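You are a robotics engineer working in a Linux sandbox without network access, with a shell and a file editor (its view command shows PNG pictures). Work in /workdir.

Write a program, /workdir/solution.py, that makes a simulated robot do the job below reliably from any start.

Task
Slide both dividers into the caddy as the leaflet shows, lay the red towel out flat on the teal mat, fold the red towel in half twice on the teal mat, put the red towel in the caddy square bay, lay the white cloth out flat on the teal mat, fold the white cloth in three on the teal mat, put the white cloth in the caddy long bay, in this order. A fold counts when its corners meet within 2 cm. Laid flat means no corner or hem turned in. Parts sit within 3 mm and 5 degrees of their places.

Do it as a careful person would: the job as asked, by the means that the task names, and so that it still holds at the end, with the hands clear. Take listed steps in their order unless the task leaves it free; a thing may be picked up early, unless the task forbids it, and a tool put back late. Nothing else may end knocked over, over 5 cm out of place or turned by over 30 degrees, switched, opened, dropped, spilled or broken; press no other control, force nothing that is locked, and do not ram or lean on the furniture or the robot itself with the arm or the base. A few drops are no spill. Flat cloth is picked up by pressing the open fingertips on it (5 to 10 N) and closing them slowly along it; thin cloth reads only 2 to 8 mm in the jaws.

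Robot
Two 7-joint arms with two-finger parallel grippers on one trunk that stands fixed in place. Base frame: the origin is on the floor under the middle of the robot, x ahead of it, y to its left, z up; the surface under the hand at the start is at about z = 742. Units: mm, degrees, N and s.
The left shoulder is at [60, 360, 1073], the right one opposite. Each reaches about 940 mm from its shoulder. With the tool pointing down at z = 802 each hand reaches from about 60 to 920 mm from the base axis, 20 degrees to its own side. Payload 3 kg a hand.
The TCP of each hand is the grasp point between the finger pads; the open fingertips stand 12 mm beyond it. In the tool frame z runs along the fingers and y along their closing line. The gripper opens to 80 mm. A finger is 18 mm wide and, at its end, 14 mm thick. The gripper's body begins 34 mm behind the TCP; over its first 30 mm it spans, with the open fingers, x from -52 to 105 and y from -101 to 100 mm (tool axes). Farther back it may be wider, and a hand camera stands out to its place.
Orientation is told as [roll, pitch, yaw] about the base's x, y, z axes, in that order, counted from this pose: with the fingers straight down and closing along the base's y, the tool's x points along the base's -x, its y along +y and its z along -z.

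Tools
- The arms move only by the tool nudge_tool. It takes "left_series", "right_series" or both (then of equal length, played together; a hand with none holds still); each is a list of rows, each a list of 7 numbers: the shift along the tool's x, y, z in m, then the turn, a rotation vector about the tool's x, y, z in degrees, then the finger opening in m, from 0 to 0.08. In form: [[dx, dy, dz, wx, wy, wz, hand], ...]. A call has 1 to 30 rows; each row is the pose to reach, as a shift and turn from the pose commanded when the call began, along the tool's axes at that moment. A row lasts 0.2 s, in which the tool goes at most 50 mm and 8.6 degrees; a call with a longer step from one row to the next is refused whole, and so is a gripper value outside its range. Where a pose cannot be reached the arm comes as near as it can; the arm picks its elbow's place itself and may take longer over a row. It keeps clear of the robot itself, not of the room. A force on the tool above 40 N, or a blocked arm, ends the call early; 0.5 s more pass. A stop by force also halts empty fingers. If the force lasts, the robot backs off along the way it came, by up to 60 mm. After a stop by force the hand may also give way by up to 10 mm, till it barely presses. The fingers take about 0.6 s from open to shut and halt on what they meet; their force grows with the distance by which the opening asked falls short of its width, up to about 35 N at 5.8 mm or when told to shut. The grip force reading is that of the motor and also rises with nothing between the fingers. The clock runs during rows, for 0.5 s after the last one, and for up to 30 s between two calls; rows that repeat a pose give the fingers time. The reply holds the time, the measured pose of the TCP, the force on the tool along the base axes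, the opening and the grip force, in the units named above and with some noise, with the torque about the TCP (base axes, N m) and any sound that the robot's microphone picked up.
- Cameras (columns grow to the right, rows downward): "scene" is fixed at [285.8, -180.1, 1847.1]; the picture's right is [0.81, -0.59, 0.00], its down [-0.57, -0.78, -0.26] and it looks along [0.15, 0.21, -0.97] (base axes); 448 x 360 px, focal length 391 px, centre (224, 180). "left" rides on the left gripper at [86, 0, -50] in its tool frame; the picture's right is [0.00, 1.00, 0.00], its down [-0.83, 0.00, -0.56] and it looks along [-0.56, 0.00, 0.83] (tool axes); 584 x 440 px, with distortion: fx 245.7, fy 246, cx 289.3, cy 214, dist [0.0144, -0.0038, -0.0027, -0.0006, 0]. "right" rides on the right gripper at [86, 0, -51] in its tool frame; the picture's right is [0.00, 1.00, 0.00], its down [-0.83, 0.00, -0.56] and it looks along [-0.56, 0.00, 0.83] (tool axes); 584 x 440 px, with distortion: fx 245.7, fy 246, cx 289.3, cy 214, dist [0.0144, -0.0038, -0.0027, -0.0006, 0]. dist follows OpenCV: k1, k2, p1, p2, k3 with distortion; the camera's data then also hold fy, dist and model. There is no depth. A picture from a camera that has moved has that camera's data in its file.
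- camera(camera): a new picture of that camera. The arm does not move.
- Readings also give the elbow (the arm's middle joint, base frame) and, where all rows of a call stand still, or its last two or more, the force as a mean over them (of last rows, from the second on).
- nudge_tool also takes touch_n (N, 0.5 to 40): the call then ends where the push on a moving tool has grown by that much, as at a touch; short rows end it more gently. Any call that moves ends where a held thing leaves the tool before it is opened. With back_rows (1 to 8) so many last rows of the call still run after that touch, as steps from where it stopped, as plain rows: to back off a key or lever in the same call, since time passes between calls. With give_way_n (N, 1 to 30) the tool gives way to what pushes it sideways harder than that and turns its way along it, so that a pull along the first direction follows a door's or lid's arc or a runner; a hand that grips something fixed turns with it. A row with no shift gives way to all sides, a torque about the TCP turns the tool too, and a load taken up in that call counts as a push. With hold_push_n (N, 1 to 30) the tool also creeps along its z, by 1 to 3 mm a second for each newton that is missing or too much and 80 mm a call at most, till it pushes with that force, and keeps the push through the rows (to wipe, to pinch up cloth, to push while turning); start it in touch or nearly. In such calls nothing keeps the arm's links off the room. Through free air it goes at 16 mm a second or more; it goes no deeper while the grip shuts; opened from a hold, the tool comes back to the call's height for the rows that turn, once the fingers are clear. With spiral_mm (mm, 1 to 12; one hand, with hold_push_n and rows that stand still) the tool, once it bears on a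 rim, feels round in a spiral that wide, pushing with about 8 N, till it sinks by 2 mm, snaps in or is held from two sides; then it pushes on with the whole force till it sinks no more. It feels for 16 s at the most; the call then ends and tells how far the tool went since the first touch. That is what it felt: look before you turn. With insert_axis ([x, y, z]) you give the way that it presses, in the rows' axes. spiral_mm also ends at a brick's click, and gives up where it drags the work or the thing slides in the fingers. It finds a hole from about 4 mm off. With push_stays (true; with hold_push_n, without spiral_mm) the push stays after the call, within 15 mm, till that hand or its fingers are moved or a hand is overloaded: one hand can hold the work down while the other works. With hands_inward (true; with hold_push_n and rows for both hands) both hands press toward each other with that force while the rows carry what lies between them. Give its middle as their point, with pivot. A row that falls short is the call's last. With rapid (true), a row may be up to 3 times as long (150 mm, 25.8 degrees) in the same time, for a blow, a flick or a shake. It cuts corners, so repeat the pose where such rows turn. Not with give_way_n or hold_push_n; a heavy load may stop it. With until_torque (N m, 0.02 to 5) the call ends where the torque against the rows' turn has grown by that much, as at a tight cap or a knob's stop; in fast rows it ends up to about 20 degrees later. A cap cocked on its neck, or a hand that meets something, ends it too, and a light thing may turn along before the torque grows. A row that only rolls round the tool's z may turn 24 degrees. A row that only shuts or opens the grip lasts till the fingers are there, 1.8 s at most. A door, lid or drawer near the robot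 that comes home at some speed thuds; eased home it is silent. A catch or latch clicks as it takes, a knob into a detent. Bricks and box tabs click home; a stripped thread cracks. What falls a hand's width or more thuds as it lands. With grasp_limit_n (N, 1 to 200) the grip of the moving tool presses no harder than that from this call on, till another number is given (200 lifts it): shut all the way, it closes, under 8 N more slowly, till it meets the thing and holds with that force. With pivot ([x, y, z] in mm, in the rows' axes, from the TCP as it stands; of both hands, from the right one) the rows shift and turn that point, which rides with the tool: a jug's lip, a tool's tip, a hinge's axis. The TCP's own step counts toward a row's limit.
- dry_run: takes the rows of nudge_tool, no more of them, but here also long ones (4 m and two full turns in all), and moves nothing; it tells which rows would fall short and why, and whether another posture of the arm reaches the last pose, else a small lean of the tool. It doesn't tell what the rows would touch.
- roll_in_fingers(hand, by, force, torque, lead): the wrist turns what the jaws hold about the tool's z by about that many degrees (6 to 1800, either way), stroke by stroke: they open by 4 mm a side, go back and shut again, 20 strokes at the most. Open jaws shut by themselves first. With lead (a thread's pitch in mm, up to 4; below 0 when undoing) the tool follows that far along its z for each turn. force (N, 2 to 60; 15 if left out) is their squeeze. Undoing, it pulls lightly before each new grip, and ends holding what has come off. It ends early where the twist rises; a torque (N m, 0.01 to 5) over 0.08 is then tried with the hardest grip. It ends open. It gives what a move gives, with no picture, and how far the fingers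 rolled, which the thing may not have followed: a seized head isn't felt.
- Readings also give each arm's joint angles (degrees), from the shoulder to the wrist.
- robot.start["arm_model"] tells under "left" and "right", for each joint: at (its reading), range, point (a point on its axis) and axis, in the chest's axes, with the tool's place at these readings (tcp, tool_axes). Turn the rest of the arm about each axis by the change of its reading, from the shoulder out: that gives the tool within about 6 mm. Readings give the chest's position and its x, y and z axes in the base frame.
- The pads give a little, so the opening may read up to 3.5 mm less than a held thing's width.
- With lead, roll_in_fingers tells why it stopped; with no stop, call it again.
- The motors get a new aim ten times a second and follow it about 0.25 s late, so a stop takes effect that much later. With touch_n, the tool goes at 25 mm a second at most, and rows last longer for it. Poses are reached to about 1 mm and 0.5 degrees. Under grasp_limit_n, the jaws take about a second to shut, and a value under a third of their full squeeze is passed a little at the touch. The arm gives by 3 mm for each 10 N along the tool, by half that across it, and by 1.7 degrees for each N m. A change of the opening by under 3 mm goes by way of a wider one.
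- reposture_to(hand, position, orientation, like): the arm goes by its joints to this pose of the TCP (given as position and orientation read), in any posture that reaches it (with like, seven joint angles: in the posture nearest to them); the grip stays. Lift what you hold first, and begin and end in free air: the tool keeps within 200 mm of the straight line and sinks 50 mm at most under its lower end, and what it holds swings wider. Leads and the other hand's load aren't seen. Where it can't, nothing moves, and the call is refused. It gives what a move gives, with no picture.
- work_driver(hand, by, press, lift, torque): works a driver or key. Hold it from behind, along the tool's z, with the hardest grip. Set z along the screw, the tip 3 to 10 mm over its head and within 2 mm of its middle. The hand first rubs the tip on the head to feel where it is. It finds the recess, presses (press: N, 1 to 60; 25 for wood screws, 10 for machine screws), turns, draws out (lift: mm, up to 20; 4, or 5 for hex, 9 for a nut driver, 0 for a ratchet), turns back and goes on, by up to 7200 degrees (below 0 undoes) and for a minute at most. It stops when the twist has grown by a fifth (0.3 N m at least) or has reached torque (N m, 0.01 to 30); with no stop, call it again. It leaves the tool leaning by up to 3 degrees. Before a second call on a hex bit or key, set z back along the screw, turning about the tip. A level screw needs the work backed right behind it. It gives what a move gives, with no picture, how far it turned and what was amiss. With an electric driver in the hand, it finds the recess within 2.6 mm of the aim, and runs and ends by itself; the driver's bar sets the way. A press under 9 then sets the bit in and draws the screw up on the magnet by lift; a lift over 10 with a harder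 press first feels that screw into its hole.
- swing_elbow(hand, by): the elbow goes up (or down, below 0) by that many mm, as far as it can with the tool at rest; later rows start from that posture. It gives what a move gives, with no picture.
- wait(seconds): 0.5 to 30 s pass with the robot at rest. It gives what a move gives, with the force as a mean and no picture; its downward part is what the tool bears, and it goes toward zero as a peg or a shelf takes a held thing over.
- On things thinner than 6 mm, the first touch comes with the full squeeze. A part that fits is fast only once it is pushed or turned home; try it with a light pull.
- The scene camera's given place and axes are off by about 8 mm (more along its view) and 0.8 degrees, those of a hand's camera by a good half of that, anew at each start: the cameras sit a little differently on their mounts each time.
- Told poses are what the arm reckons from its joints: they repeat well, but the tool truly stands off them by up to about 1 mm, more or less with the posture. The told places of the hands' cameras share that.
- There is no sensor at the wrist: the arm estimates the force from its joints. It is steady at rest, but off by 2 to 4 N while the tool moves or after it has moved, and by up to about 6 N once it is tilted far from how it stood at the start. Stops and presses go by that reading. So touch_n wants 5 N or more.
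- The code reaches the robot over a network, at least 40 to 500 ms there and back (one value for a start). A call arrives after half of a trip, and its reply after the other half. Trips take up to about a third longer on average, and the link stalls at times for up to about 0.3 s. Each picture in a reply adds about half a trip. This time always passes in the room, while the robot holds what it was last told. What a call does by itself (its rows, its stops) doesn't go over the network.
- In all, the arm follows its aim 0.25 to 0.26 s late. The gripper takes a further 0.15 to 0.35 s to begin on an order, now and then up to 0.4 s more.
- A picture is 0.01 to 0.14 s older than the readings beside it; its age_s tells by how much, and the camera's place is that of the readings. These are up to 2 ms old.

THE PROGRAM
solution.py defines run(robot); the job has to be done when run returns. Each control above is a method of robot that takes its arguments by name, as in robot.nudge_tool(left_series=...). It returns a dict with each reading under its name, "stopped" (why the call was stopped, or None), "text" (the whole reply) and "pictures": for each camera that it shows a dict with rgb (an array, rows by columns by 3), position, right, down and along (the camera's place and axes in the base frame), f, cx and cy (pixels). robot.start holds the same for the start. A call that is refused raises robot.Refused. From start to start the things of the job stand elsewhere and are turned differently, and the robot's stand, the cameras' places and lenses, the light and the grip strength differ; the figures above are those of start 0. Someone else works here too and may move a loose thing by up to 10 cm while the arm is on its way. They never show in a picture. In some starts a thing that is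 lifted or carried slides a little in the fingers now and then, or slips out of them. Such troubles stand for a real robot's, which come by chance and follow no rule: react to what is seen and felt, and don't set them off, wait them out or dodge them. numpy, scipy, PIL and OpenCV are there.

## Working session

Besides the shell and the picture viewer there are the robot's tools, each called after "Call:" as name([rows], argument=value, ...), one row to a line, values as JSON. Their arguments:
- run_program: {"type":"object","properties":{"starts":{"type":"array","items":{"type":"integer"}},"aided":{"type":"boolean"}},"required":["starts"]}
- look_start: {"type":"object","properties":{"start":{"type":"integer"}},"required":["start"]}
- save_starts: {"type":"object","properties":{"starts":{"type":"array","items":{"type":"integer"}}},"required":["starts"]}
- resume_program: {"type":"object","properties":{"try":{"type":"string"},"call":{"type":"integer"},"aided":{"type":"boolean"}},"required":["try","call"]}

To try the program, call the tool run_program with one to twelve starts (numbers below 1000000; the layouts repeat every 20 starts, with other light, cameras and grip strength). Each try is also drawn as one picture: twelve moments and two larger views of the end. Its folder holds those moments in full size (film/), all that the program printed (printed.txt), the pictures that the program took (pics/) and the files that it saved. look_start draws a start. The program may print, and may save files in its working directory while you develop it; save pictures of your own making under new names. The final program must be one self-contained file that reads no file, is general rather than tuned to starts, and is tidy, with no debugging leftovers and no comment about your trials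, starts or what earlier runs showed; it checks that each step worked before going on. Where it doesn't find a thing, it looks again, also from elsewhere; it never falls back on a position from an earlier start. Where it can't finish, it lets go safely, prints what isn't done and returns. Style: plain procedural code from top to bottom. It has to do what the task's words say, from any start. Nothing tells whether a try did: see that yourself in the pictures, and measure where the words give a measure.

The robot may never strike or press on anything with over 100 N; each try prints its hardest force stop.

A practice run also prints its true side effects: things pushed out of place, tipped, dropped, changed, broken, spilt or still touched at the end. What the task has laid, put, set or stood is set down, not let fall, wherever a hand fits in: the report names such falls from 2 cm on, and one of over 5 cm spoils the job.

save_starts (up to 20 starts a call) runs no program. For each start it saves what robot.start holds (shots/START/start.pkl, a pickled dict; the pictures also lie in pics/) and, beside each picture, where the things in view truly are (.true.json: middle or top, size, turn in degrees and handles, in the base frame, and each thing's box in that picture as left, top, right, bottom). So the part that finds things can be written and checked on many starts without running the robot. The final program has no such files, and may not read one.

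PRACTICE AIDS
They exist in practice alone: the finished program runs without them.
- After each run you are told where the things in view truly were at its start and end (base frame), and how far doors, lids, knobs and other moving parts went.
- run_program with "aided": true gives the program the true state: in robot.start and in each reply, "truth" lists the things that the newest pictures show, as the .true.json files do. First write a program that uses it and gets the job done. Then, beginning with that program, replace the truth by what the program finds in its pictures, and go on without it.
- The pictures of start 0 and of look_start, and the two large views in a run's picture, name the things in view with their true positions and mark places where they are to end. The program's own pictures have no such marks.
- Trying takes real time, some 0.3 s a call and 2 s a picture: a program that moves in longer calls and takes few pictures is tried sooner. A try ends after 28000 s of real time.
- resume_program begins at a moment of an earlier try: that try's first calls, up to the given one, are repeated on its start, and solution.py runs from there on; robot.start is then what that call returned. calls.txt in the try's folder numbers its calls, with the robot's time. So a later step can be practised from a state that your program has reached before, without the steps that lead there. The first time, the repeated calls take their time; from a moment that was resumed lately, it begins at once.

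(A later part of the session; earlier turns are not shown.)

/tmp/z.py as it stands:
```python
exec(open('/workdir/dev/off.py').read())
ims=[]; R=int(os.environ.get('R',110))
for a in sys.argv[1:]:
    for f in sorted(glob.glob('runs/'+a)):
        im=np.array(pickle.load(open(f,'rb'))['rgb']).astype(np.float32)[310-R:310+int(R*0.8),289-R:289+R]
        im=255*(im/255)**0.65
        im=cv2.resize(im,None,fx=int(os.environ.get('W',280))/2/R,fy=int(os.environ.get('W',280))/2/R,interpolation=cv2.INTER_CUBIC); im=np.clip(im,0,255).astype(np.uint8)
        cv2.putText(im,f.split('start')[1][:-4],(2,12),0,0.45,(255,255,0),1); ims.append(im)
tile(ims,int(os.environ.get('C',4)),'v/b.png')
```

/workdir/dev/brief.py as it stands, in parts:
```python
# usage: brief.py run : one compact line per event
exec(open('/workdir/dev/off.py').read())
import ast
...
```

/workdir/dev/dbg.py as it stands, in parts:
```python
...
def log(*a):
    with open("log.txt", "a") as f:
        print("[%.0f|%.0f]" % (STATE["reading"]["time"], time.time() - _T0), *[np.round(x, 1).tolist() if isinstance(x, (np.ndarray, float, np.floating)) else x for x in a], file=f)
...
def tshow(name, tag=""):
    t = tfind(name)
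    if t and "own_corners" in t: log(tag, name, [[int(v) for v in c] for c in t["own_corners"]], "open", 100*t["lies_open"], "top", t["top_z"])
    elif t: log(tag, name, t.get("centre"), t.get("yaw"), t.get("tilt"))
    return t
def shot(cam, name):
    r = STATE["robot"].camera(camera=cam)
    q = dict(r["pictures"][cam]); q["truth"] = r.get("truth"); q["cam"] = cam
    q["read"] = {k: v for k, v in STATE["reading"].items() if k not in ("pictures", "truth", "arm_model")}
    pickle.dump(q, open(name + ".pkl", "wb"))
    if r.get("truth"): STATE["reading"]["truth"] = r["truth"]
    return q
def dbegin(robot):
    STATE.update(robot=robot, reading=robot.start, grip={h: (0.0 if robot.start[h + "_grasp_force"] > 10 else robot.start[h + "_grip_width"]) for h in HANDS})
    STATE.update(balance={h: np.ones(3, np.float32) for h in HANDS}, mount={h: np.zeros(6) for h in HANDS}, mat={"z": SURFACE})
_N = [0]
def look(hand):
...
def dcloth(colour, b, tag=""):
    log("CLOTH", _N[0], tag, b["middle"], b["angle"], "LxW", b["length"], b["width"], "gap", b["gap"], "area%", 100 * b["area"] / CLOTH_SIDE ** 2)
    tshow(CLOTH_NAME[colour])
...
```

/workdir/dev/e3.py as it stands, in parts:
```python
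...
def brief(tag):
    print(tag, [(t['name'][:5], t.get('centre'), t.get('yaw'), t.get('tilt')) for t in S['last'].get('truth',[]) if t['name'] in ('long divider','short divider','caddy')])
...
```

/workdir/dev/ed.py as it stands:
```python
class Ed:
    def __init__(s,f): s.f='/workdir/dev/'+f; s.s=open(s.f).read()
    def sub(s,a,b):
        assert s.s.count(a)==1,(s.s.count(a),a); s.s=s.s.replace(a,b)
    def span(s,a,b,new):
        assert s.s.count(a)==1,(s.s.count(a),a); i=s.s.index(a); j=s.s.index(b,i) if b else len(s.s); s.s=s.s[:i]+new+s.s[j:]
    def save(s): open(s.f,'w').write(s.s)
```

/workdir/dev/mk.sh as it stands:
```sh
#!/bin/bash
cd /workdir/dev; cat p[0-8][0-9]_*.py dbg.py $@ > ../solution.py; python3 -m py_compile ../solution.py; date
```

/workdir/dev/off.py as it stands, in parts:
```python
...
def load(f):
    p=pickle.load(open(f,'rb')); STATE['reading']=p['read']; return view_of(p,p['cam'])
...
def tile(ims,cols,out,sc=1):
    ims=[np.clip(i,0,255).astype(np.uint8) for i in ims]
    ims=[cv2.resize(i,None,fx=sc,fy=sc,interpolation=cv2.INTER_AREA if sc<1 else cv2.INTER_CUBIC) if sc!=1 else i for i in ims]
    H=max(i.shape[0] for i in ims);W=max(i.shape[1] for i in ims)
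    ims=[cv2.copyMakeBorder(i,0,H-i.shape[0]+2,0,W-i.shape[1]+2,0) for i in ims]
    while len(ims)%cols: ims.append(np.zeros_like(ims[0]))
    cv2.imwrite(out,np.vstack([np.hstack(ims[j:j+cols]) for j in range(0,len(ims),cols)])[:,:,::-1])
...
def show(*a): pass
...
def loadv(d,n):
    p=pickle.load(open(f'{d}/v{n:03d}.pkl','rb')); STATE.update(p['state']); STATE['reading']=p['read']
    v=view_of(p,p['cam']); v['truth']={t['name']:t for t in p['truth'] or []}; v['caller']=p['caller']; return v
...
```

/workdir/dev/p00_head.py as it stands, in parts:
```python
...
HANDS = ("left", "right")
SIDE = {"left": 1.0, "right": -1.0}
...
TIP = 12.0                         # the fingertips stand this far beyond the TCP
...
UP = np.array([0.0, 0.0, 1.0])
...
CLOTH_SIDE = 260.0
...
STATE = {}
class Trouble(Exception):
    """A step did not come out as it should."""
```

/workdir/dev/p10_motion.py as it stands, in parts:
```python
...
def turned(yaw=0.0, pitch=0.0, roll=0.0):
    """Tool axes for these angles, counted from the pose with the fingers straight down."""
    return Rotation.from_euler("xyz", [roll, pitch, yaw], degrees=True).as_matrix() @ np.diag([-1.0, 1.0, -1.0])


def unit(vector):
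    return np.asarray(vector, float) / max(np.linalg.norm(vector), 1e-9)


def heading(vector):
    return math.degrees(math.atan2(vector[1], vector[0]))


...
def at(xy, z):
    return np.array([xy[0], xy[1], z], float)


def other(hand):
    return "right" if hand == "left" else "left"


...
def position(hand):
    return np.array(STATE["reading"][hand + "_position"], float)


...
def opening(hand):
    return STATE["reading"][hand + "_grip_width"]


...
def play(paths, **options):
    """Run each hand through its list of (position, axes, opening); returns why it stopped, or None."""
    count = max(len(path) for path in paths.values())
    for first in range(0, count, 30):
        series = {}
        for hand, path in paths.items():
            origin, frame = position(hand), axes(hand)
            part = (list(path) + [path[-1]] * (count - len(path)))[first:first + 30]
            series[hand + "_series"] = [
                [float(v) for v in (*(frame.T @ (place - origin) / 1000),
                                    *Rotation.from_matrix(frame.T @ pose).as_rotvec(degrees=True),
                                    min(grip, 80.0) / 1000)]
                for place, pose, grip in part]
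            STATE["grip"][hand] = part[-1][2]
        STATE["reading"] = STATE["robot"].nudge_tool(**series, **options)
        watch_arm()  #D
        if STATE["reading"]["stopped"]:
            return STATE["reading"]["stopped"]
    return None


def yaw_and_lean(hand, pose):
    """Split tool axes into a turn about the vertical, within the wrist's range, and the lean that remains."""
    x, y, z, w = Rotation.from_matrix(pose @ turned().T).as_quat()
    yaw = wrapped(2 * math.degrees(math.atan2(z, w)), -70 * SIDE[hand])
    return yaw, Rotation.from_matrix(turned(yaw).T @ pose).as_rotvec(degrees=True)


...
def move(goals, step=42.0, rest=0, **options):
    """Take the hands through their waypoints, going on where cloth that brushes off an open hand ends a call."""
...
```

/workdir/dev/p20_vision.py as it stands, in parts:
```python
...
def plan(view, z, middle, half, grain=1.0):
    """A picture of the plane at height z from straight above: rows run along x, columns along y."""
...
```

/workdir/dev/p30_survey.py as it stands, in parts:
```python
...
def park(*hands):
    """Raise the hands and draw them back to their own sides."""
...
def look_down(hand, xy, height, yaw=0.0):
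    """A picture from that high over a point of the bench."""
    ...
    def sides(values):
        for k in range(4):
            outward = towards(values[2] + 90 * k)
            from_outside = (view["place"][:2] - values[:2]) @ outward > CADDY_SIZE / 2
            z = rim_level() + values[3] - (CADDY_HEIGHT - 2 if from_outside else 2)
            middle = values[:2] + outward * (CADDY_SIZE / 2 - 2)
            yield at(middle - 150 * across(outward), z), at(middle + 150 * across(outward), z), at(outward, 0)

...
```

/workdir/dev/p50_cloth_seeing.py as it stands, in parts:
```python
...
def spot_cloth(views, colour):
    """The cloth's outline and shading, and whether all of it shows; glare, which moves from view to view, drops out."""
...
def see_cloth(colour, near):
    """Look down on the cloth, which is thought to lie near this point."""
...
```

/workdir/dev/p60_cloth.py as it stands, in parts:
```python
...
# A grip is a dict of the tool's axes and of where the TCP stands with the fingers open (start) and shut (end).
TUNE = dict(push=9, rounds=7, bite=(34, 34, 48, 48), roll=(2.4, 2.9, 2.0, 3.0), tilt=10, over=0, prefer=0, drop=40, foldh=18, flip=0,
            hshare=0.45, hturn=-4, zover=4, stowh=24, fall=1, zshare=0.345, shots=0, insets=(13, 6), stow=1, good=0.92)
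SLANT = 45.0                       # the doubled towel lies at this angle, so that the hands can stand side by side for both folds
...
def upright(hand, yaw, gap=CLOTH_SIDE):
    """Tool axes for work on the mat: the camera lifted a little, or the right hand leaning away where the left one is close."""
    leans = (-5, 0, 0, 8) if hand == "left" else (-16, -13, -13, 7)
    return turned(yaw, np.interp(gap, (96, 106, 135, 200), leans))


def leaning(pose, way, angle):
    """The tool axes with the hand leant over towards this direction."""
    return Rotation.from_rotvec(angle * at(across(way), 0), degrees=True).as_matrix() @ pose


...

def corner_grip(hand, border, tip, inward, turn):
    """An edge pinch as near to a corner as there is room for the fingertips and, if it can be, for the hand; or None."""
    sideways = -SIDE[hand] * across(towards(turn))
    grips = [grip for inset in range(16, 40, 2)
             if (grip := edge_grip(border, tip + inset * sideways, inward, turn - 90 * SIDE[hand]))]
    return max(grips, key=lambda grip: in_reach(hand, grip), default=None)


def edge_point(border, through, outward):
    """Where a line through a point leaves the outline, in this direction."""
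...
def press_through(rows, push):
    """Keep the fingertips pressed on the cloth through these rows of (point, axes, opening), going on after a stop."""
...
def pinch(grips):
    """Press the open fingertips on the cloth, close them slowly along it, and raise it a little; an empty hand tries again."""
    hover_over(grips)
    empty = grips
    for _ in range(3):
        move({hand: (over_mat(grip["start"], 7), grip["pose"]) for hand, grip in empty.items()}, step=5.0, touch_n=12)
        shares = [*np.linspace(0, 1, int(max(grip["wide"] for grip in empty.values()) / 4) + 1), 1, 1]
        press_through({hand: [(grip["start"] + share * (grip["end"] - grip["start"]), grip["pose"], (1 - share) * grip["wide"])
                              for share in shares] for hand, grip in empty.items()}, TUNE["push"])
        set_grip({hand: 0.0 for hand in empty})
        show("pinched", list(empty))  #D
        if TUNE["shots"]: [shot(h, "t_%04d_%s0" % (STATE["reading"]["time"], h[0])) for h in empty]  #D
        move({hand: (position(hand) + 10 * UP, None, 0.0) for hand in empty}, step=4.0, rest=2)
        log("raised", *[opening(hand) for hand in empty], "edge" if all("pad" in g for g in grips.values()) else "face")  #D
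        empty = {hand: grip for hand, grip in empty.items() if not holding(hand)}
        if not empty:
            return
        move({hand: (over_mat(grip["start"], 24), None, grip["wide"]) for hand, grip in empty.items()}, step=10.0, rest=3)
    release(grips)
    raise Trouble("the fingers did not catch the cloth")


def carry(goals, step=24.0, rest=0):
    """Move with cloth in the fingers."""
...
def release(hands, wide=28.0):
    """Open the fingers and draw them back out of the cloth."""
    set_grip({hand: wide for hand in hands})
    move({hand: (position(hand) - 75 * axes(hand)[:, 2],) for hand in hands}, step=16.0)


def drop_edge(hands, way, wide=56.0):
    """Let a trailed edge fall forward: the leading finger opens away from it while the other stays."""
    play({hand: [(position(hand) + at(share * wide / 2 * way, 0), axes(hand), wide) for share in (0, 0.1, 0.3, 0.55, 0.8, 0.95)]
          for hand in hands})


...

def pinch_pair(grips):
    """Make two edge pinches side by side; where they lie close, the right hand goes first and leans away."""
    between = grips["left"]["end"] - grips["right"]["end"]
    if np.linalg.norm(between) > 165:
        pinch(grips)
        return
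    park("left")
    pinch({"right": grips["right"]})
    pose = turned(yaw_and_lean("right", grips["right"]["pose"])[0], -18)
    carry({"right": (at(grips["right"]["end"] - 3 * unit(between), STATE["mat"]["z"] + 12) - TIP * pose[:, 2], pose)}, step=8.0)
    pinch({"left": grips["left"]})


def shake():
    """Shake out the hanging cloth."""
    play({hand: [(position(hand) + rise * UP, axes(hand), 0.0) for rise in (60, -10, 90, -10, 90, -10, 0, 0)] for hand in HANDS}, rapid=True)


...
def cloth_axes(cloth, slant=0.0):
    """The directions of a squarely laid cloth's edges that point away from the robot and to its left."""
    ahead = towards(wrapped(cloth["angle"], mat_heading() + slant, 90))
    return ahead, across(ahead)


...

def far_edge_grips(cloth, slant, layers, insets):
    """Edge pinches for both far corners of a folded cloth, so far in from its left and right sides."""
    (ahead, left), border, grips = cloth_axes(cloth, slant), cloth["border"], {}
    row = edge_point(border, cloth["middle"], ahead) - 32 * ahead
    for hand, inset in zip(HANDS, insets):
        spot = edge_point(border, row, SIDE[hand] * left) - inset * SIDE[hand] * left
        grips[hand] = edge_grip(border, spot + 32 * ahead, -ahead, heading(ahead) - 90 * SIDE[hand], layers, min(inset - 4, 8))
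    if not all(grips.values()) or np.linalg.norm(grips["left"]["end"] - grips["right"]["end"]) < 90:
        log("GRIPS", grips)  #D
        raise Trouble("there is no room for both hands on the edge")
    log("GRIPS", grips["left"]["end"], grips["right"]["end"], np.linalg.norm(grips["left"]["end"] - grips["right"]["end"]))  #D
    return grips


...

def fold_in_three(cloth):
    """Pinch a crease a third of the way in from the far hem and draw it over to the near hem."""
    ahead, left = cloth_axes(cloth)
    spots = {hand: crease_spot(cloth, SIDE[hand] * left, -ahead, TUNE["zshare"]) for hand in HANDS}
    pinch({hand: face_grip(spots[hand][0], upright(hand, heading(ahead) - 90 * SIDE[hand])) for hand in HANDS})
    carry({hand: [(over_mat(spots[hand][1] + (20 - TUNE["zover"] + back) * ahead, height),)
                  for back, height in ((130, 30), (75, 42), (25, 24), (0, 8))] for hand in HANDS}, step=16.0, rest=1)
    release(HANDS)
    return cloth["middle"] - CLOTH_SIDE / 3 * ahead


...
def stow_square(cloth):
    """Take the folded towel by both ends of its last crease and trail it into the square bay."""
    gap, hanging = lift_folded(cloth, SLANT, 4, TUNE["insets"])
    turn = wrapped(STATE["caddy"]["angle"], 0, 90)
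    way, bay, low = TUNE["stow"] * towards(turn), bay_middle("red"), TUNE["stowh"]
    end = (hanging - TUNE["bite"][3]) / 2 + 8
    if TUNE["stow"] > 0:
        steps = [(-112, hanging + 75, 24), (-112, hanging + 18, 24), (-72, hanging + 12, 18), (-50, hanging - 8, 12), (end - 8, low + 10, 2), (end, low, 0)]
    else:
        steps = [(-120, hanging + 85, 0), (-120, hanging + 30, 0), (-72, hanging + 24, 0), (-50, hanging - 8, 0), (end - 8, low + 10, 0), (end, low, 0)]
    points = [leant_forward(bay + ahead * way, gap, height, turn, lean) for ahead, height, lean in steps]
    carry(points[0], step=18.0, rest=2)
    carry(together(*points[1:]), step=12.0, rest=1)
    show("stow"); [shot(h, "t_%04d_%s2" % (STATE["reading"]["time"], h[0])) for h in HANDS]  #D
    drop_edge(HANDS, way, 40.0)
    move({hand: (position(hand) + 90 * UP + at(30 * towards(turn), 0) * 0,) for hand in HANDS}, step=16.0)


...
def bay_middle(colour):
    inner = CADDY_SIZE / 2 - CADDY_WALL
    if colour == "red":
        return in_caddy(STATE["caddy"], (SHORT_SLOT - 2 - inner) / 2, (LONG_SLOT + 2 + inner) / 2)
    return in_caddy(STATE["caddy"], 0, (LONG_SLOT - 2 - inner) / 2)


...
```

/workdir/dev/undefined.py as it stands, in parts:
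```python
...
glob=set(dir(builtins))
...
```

View /workdir/v/b.png

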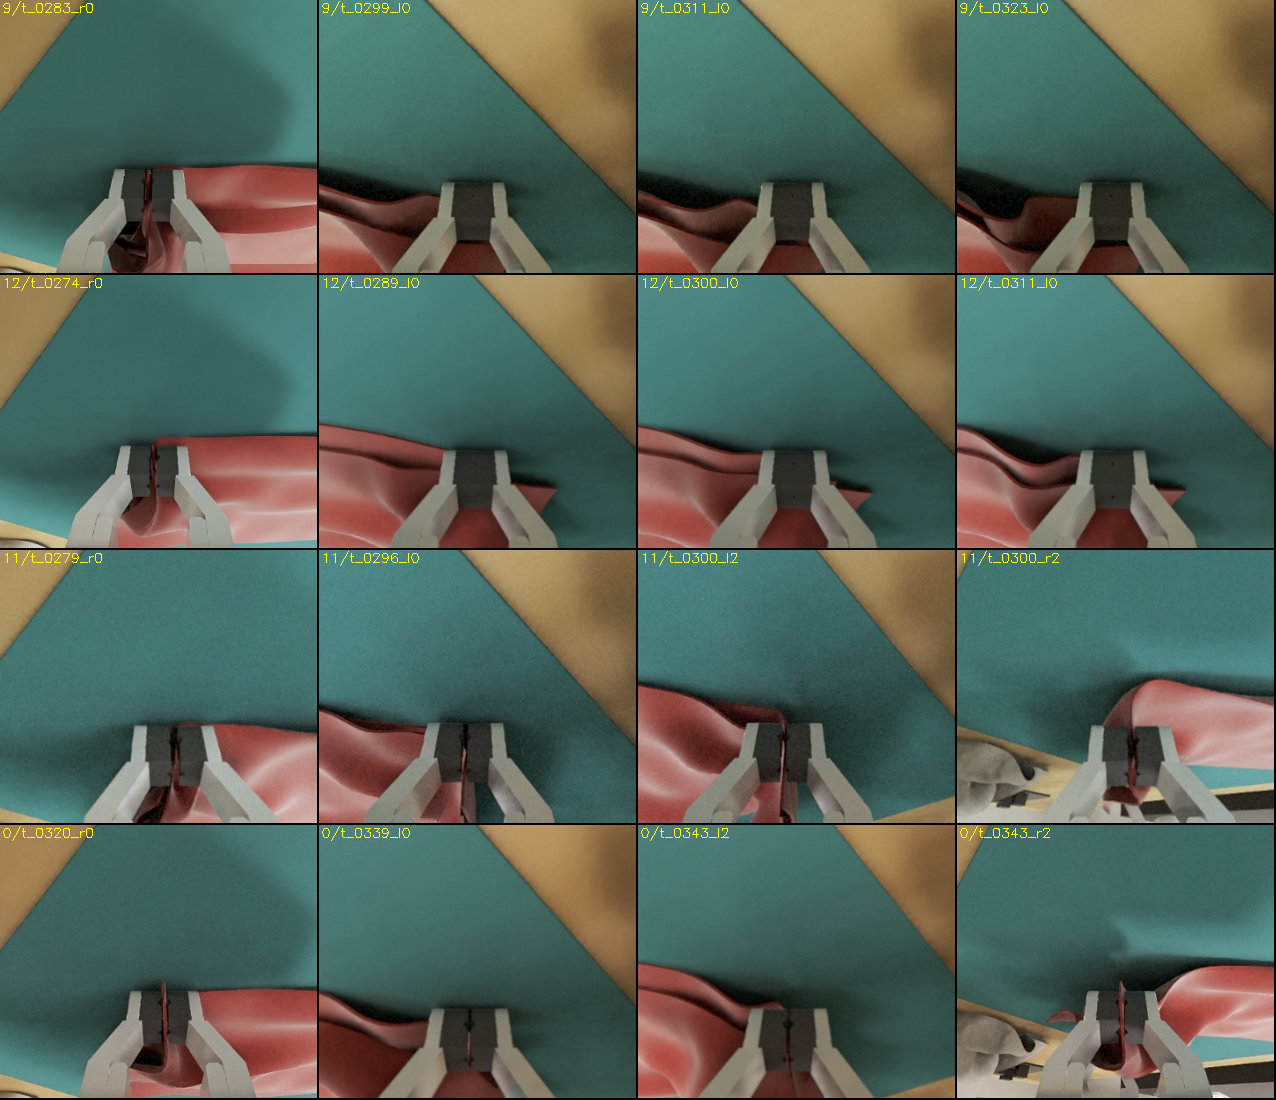

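```bash
cd /workdir; awk '$2>262 && $2<272' runs/027_start9/calls.txt; python3 - <<'E'
import pickle
p=pickle.load(open('/workdir/runs/027_start9/v009.pkl','rb')); s=p['state']
open('/workdir/dev/st27_9.py','w').write("from numpy import array, float32, float64\nimport numpy as np\n_ST="+repr({k:s[k] for k in ('balance','mount','mat','caddy')})+"\n")
print(open('/workdir/dev/st27_9.py').read()); print(p['read']['time'])
E
cd dev; python3 - <<'E'
from ed import Ed
e=Ed('p60_cloth.py')
e.sub('''def corner_grip(''','''def scoop_grip(edge, inward, pose, bite=30.0, lead=12.0, wide=70.0, rise=2.5, most=7.0):
    """A pinch of all layers: one fingertip scrapes along the mat and rucks the edge up, then the other closes in on the ruck."""
    rows = []
    for push, gap in ([(push, wide) for push in np.linspace(-lead, bite - 8, int((lead + bite - 8) / 4) + 1)]
                      + [(bite - 8 * gap / wide, gap) for gap in np.linspace(wide, 0, 13)]):
        lean = min(math.degrees(math.asin(rise / (gap / 2 + 14))), most)
        rows.append((edge + (push + gap / 2) * inward, leaning(pose, inward, -lean), gap))
    return {"start": rows[0][0], "end": rows[-1][0], "wide": wide, "bite": bite, "pose": rows[0][1], "rows": rows, "pad": 0}


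def corner_grip(''')
e.sub('''        press_through({hand: [(grip["start"] + share * (grip["end"] - grip["start"]), grip["pose"], (1 - share) * grip["wide"])
                              for share in shares] for hand, grip in empty.items()}, TUNE["push"])''','''        press_through({hand: grip["rows"] + grip["rows"][-1:] * 2 if "rows" in grip else [(grip["start"] + share * (grip["end"] - grip["start"]), grip["pose"], (1 - share) * grip["wide"])
                              for share in shares] for hand, grip in empty.items()}, TUNE["push"])''')
e.save()
E
cat st27_9.py > e25.py; cat >> e25.py <<'E'
def trial(name,hand,grip,inward):
    log('TRIAL',name)
    try: pinch({hand:grip})
    except Trouble as t: log('miss'); return
    p=position(hand)
    move({hand:(p+35*UP+at(12*inward,0),)},step=12.0,rest=1); shot(hand,'t_%s_1'%name); tshow('red towel','up'); log('w',opening(hand))
    move({hand:[(p+8*UP-at(6*inward,0),)]},step=12.0,rest=1); drop_edge([hand],-inward); release([hand],56.0)
def run(robot):
    dbegin(robot); STATE.update(_ST); TUNE.update(shots=0,push=8)
    cloth=spot_cloth([look('left')],'red'); dcloth('red',cloth); b=cloth['border']
    ahead,left=cloth_axes(cloth,SLANT); yaw=heading(ahead)-90
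    for name,way,kw in (('far',ahead,dict()),('near',-ahead,dict(rise=2.0,bite=26))):
        row=edge_point(b,cloth['middle'],way)-25*way; spot=edge_point(b,row,left)-15*left
        trial(name,'left',scoop_grip(edge_point(b,spot,way),-way,turned(yaw),**kw),-way)
    for name,al,kw in (('hem1',45,dict(rise=3.2)),('hem2',-45,dict(rise=2.5,wide=56.0))):
        trial(name,'left',scoop_grip(edge_point(b,cloth['middle']+al*ahead,left),-left,turned(yaw-90),**kw),-left)
    look_down('left',cloth['middle'],300); tshow('red towel')
E
./mk.sh e25.py; python3 undefined.py
```

```text
118 264.9 s reposture_to
119 266.6 s nudge_tool
120 266.8 s camera
121 269.8 s reposture_to
from numpy import array, float32, float64
import numpy as np
_ST={'balance': {'left': array([1.01124  , 1.       , 1.0724043], dtype=float32), 'right': array([1., 1., 1.], dtype=float32)}, 'mount': {'left': array([ 1.38930867, -1.71190848, -2.04600875, -0.20766552, -0.03529408,
       -0.30204569]), 'right': array([0., 0., 0., 0., 0., 0.])}, 'mat': {'middle': array([525.32107078,  39.55205488]), 'angle': np.float64(0.24343136629462434), 'length': np.float64(341.3823138688363), 'width': np.float64(321.27107114223946), 'z': np.float64(742.3)}, 'caddy': {'middle': array([ 510., -295.]), 'angle': 0.0}}

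266.6
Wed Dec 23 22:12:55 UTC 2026
TUNE missing set() unused set()
```

Call:
resume_program(try="027_start9", call=119, aided=true)

```text
start 9: the program ran to its end; ended at 382 s after 59 calls; force stops 1, the hardest at 40 N; side effects: none; picture: runs/028_start9/film.png
truly, at the start (base frame, mm): long divider middle [510.0, 476.0, 769.0], turned -90.0 degrees; short divider middle [510.0, 417.0, 769.0], turned -90.0 degrees; red towel middle [449.0, 309.0, 756.0], its own corners [[382.0, 377.0, 753.0], [386.0, 242.0, 742.0], [508.0, 230.0, 749.0], [533.0, 359.0, 741.0]], 31% lying open; teal mat top [525.0, 40.0, 742.0], turned -90.0 degrees; caddy square bay top [457.0, -232.0, 744.0], turned -90.0 degrees; white cloth middle [624.0, 300.0, 755.0], its own corners [[575.0, 381.0, 741.0], [577.0, 242.0, 741.0], [705.0, 211.0, 741.0], [681.0, 391.0, 741.0]], 36% lying open; caddy long bay top [510.0, -382.0, 744.0], turned -90.0 degrees; leaflet middle [867.0, -61.0, 873.0], turned -94.0 degrees; caddy middle [510.0, -295.0, 760.0], turned -90.0 degrees
truly, at the end (base frame, mm): long divider middle [510.0, -316.0, 769.0], turned -90.0 degrees; short divider middle [555.0, -233.0, 769.0], turned -180.0 degrees; red towel middle [489.0, 69.0, 757.0], its own corners [[546.0, 165.0, 744.0], [405.0, 32.0, 743.0], [407.0, 22.0, 743.0], [547.0, 156.0, 743.0]], 31% lying open; teal mat top [525.0, 40.0, 742.0], turned -90.0 degrees; caddy square bay top [457.0, -232.0, 744.0], turned -90.0 degrees; white cloth middle [624.0, 300.0, 754.0], its own corners [[575.0, 381.0, 741.0], [574.0, 241.0, 741.0], [705.0, 211.0, 741.0], [681.0, 391.0, 741.0]], 36% lying open; caddy long bay top [510.0, -382.0, 744.0], turned -90.0 degrees; leaflet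 middle [867.0, -61.0, 873.0], turned -94.0 degrees; caddy middle [510.0, -295.0, 760.0], turned -90.0 degrees
```

```bash
cd /workdir; d=$(ls -dt runs/* | head -1); echo $d; grep -v swung $d/log.txt | cut -c1-190; W=330 C=4 R=150 python3 /tmp/z.py "$(basename $d)/t_*"
```

```text
runs/028_start9
[267|463] look 1 left run <module>
[267|463] CLOTH 1  [517.0, 49.7] 45.5 LxW 271.7 134.9 gap 13.2 area% 49.1
[267|463]  red towel [[571, 185, 756], [390, 2, 747], [384, -2, 743], [564, 177, 746]] open 54.0 top 756.0
[267|463] TRIAL far
[282|496] pinched l: [558.3, 151.0, 756.9] [-6.9, -0.3, -44.7] F[-2.9, -6.1, 10.1] w10.7 g22.5 
[284|503] raised 3.9 edge
[286|511] up red towel [[542, 163, 826], [397, 29, 747], [389, 17, 743], [542, 152, 787]] open 47.0 top 826.0
[286|511] w 3.9
[293|524] TRIAL near
[309|548] pinched l: [415.7, 7.9, 757.6] [7.1, -0.2, -44.6] F[5.0, 2.9, 10.0] w3.3 g9.3 
[311|553] raised 3.2 edge
[313|559] up red towel [[559, 192, 749], [399, 39, 801], [400, 27, 793], [570, 177, 743]] open 44.0 top 804.0
[313|559] w 3.2
[320|569] TRIAL hem1
[338|603] pinched l: [528.1, 102.2, 758.8] [7.6, 0.3, -134.7] F[4.2, -4.9, 10.0] w10.9 g23.6 
[340|610] raised 6.7 edge
[342|618] up red towel [[561, 163, 785], [384, 44, 743], [384, 28, 743], [563, 150, 765]] open 32.0 top 814.0
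[342|618] w 6.7
[349|634] TRIAL hem2
[364|663] pinched l: [462.8, 38.9, 756.5] [7.3, 0.0, -134.7] F[2.1, -5.6, 7.7] w4.8 g5.8 
[366|668] raised 5.0 edge
[368|676] up red towel [[543, 165, 743], [419, 24, 767], [418, 10, 761], [547, 156, 743]] open 28.0 top 823.0
[368|676] w 5.0
[381|703] look 2 left look_down run
[381|703]  red towel [[546, 165, 744], [405, 32, 743], [407, 22, 743], [547, 156, 743]] open 31.0 top 792.0
```

View /workdir/v/b.png

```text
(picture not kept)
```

```bash
cd /workdir/dev; python3 - <<'E'
from ed import Ed
e=Ed('p60_cloth.py')
e.span('def pinch_pair(grips):','def shake','''def pinch_pair(grips):
    """Make two edge pinches side by side; where they lie close, the left hand goes first and leans away."""
    between = grips["left"]["end"] - grips["right"]["end"]
    if np.linalg.norm(between) > 165 or TUNE["both"]:
        pinch(grips)
        return
    first = TUNE["first"]
    park(other(first))
    pinch({first: grips[first]})
    pose = turned(yaw_and_lean(first, grips[first]["pose"])[0], -18)
    carry({first: (at(grips[first]["end"] + 2 * SIDE[first] * unit(between), STATE["mat"]["z"] + 12) - TIP * pose[:, 2], pose)}, step=8.0)
    pinch({other(first): grips[other(first)]})


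''')
e.span('def far_edge_grips','def fold_in_three','''def end_spot(cloth, way, side, inset):
    """The point of the edge at this end of a folded cloth that lies so far in from this side."""
    row = edge_point(cloth["border"], cloth["middle"], way) - 22 * way
    return edge_point(cloth["border"], edge_point(cloth["border"], row, side) - inset * side, way)


def far_edge_grips(cloth, slant, layers, insets):
    """Scoops for both far corners of a folded cloth, so far in from its left and right sides."""
    ahead, left = cloth_axes(cloth, slant)
    spots = {hand: end_spot(cloth, ahead, SIDE[hand] * left, inset) for hand, inset in zip(HANDS, insets)}
    gap = np.linalg.norm(spots["left"] - spots["right"])
    log("GRIPS", spots["left"], spots["right"], gap)  #D
    if gap < 88:
        raise Trouble("there is no room for both hands on the edge")
    return {hand: scoop_grip(spots[hand], -ahead, upright(hand, heading(ahead) - 90 * SIDE[hand], gap) if TUNE["both"] and gap < 165 else turned(heading(ahead) - 90 * SIDE[hand]),
                             TUNE["bite"][layers - 1], rise=TUNE["rise"][layers - 1]) for hand in HANDS}


def fold_again(cloth):
    """Take the far end of the doubled cloth by both corners and lay it on the near end."""
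    ahead, left = cloth_axes(cloth, SLANT)
    grips = far_edge_grips(cloth, SLANT, 2, TUNE["insets"])
    pinch_pair(grips)
    goals, gap = {}, np.linalg.norm(grips["left"]["end"] - grips["right"]["end"])
    for (hand, grip), inset in zip(grips.items(), TUNE["insets"]):
        end = end_spot(cloth, -ahead, SIDE[hand] * left, inset) + (grip["bite"] - TUNE["over"]) * ahead
        reach, goals[hand] = np.linalg.norm(end - grip["end"]) / 2, []
        for share, height, lean in ((0.12, 0.33 * reach, 0.2), (0.35, 0.58 * reach, 0.6), (0.55, 0.6 * reach, 0.9),
                                    (0.8, max(0.33 * reach + 8, TUNE["foldh"] + 8), 1), (0.97, TUNE["foldh"] + 4, 1), (1, TUNE["foldh"], 1)):
            pose = leaning(upright(hand, heading(ahead) - 90 * SIDE[hand], gap), -ahead, lean * TUNE["tilt"])
            goals[hand].append((at(grip["end"] + share * (end - grip["end"]), STATE["mat"]["z"] + height) - TIP * pose[:, 2], pose))
    carry(goals, step=16.0, rest=1)
    show("fold2"); [shot(h, "t_%04d_%s2" % (STATE["reading"]["time"], h[0])) for h in HANDS]; tshow("red towel", "hang")  #D
    if TUNE["fall"]:
        drop_edge(HANDS, -ahead)
    release(HANDS, 56.0 if TUNE["fall"] else 28.0)
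    return cloth["middle"] - CLOTH_SIDE / 4 * ahead


''')
e.sub("bite=(34, 34, 48, 48), roll","bite=(34, 30, 40, 42), rise=(2, 2.5, 2.8, 3.6), both=0, first='left', roll")
e.sub("zover=4,","zover=-8,")
e.sub("insets=(13, 6)","insets=(13, 14)")
e.sub('''    carry(points[0], step=18.0, rest=2)
''','''    carry(points[0], step=18.0, rest=2); show("over bay")
''')
e.save()
E
grep -n -B3 -A3 "row 1 steps" ../runs/027_start10/printed.txt | head; tail -5 ../runs/027_start10/log.txt | cut -c1-260
cat st27_9.py > e26.py; cat >> e26.py <<'E'
def run(robot):
    dbegin(robot); STATE.update(_ST); TUNE.update(shots=1,push=8,tilt=10,foldh=20,fall=1,over=0,both=0,stow=1)
    cloth=spot_cloth([look('left')],'red'); dcloth('red',cloth,'F1')
    cloth=see_cloth('red',fold_again(cloth)); dcloth('red',cloth,'F2')
    stow_square(cloth)
    park('left'); look_down('right',bay_middle('red'),300); log('CLOTH',_N[0],'END',bay_middle('red')); tshow('red towel')
E
./mk.sh e26.py; python3 undefined.py
cat > /tmp/r.sh <<'E'
cd /workdir; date; d=$(ls -dt runs/* | head -1); echo $d; python3 dev/brief.py $(basename $d | cut -c1-3 | sed 's/^0*//'); grep "hang\|over bay\|stow\|fold2" $d/log.txt | cut -c1-200
python3 - $d <<'P'
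exec(open('/workdir/dev/off.py').read())
d=sys.argv[1]; ims=[]
for f in sorted(glob.glob(d+'/t_*')):
    im=np.array(pickle.load(open(f,'rb'))['rgb']).astype(np.float32)[100:420,129:449]; im=255*(im/255)**0.7
    im=np.clip(cv2.resize(im,(250,250),interpolation=cv2.INTER_AREA),0,255).astype(np.uint8); cv2.putText(im,f[-13:-4],(2,12),0,0.45,(255,255,0),1); ims.append(im)
for l in [l.split() for l in open(d+'/log.txt')]:
    if l[1:2]==['CLOTH'] and l[3] in('F2','END'):
        v=loadv(d,int(l[2])); txt=' '.join(l); mid=np.array(eval(txt[txt.index('[',2):txt.index(']',txt.index('[',2))+1]))
        c=plan(v,748,mid,125,1.0); im=np.clip(c['rgb']*1.3,0,255).astype(np.uint8).copy()
        for t in v['truth'].values():
            for p in t.get('own_corners',[]): cv2.circle(im,tuple(int(x) for x in ((np.array(p[:2])-c['origin']))[::-1]),2,(0,255,0))
        ims.append(im[::-1,::-1][:250,:250].copy())
tile(ims,5,'v/b.png')
P
E
```

```text
24-           ~~~~~~~~~~~~^^
27:Refused: row 1 steps farther than a row can; nothing moved
[340|680] raised 10.5 edge
[345|692] swung left [25, 11, -8, 130, 6, 39, -33] 
[358|726] pinched l: [555.9, 129.9, 755.6] [-2.5, -0.5, -46.3] F[4.2, 3.0, 7.1] w1.9 g8.4 
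[360|735] raised 1.9 edge
[362|747] hang red towel [[543, 105, 828], [391, 2, 751], [390, 10, 751], [545, 104, 830]] open 37.0 top 841.0
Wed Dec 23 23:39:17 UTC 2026
TUNE missing set() unused set()
```

```bash
cd /workdir/dev; python3 - <<'E'
from ed import Ed
e=Ed('p10_motion.py')
e.sub('''        STATE["reading"] = STATE["robot"].nudge_tool(**series, **options)
''','''        try:
            STATE["reading"] = STATE["robot"].nudge_tool(**series, **options)
        except STATE["robot"].Refused as refusal:
            return f"a hand fell short of its path ({refusal})"
''')
e.save()
E
./mk.sh e26.py
```

```text
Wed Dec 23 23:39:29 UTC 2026
```

Call:
resume_program(try="027_start9", call=119, aided=true)

```text
start 9: the program ran to its end; ended at 398 s after 64 calls; force stops 0; side effects: none; picture: runs/029_start9/film.png
truly, at the start (base frame, mm): long divider middle [510.0, 476.0, 769.0], turned -90.0 degrees; short divider middle [510.0, 417.0, 769.0], turned -90.0 degrees; red towel middle [449.0, 309.0, 756.0], its own corners [[382.0, 377.0, 753.0], [386.0, 242.0, 742.0], [508.0, 230.0, 749.0], [533.0, 359.0, 741.0]], 31% lying open; teal mat top [525.0, 40.0, 742.0], turned -90.0 degrees; caddy square bay top [457.0, -232.0, 744.0], turned -90.0 degrees; white cloth middle [624.0, 300.0, 755.0], its own corners [[575.0, 381.0, 741.0], [577.0, 242.0, 741.0], [705.0, 211.0, 741.0], [681.0, 391.0, 741.0]], 36% lying open; caddy long bay top [510.0, -382.0, 744.0], turned -90.0 degrees; leaflet middle [867.0, -61.0, 873.0], turned -94.0 degrees; caddy middle [510.0, -295.0, 760.0], turned -90.0 degrees
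truly, at the end (base frame, mm): long divider middle [510.0, -316.0, 769.0], turned -90.0 degrees; short divider middle [555.0, -233.0, 769.0], turned -180.0 degrees; red towel middle [463.0, -220.0, 758.0], its own corners [[420.0, -148.0, 781.0], [483.0, -195.0, 746.0], [428.0, -190.0, 745.0], [425.0, -156.0, 777.0]], 30% lying open; teal mat top [525.0, 40.0, 742.0], turned -90.0 degrees; caddy square bay top [457.0, -232.0, 744.0], turned -90.0 degrees; white cloth middle [624.0, 300.0, 754.0], its own corners [[575.0, 381.0, 741.0], [574.0, 241.0, 741.0], [705.0, 211.0, 741.0], [681.0, 391.0, 741.0]], 36% lying open; caddy long bay top [510.0, -382.0, 744.0], turned -90.0 degrees; caddy middle [510.0, -295.0, 760.0], turned -90.0 degrees; leaflet middle [867.0, -61.0, 873.0], turned -94.0 degrees
```

```bash
bash /tmp/r.sh
```

```text
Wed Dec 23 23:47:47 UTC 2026
runs/029_start9
9 
   F1 272x135g13a49 miss [ 8 15] flat[ 7 11] G98.3 (3.3) (2.8) 
   F2 159x126g33a24 max 43/29 [[-5,26,34],[0,0,1],[2,1,1],[2,0,7]] top 776.0 G113.7 (3.7) (1.6) 
   END  max 86/79 [[-8,42,39],[55,-5,4],[0,0,3],[-3,34,35]] top 789.0
[309|149] fold2 l: [413.7, 9.1, 774.0] [10.3, -4.1, -44.9] F[-0.3, -0.3, 1.0] w3.3 g24.1 r: [482.9, -66.2, 774.1] [-10.0, -14.9, 138.0] F[2.2, -0.3, 0.2] w2.8 g10.9 
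[309|153] hang red towel [[404, 21, 806], [421, 9, 743], [422, 13, 743], [431, 16, 758]] open 24.0 top 806.0
[365|315] hang red towel [[371, 31, 743], [447, 26, 768], [446, 32, 763], [413, 11, 775]] open 22.0 top 824.0
[371|335] over bay l: [350.5, -172.9, 907.2] [-24.0, -0.1, -89.9] F[1.9, 0.4, -1.6] w3.3 g24.7 r: [349.8, -294.0, 906.3] [24.5, -11.9, 84.6] F[0.4, -1.0, -0.1] w1.6 g24.2 
[378|364] stow l: [483.4, -172.6, 778.0] [0.1, -0.1, -89.8] F[-0.3, -0.4, 1.1] w3.3 g24.4 r: [483.5, -293.6, 778.2] [-0.1, -12.9, 89.9] F[0.0, 2.4, 1.3] w1.6 g23.5 
```

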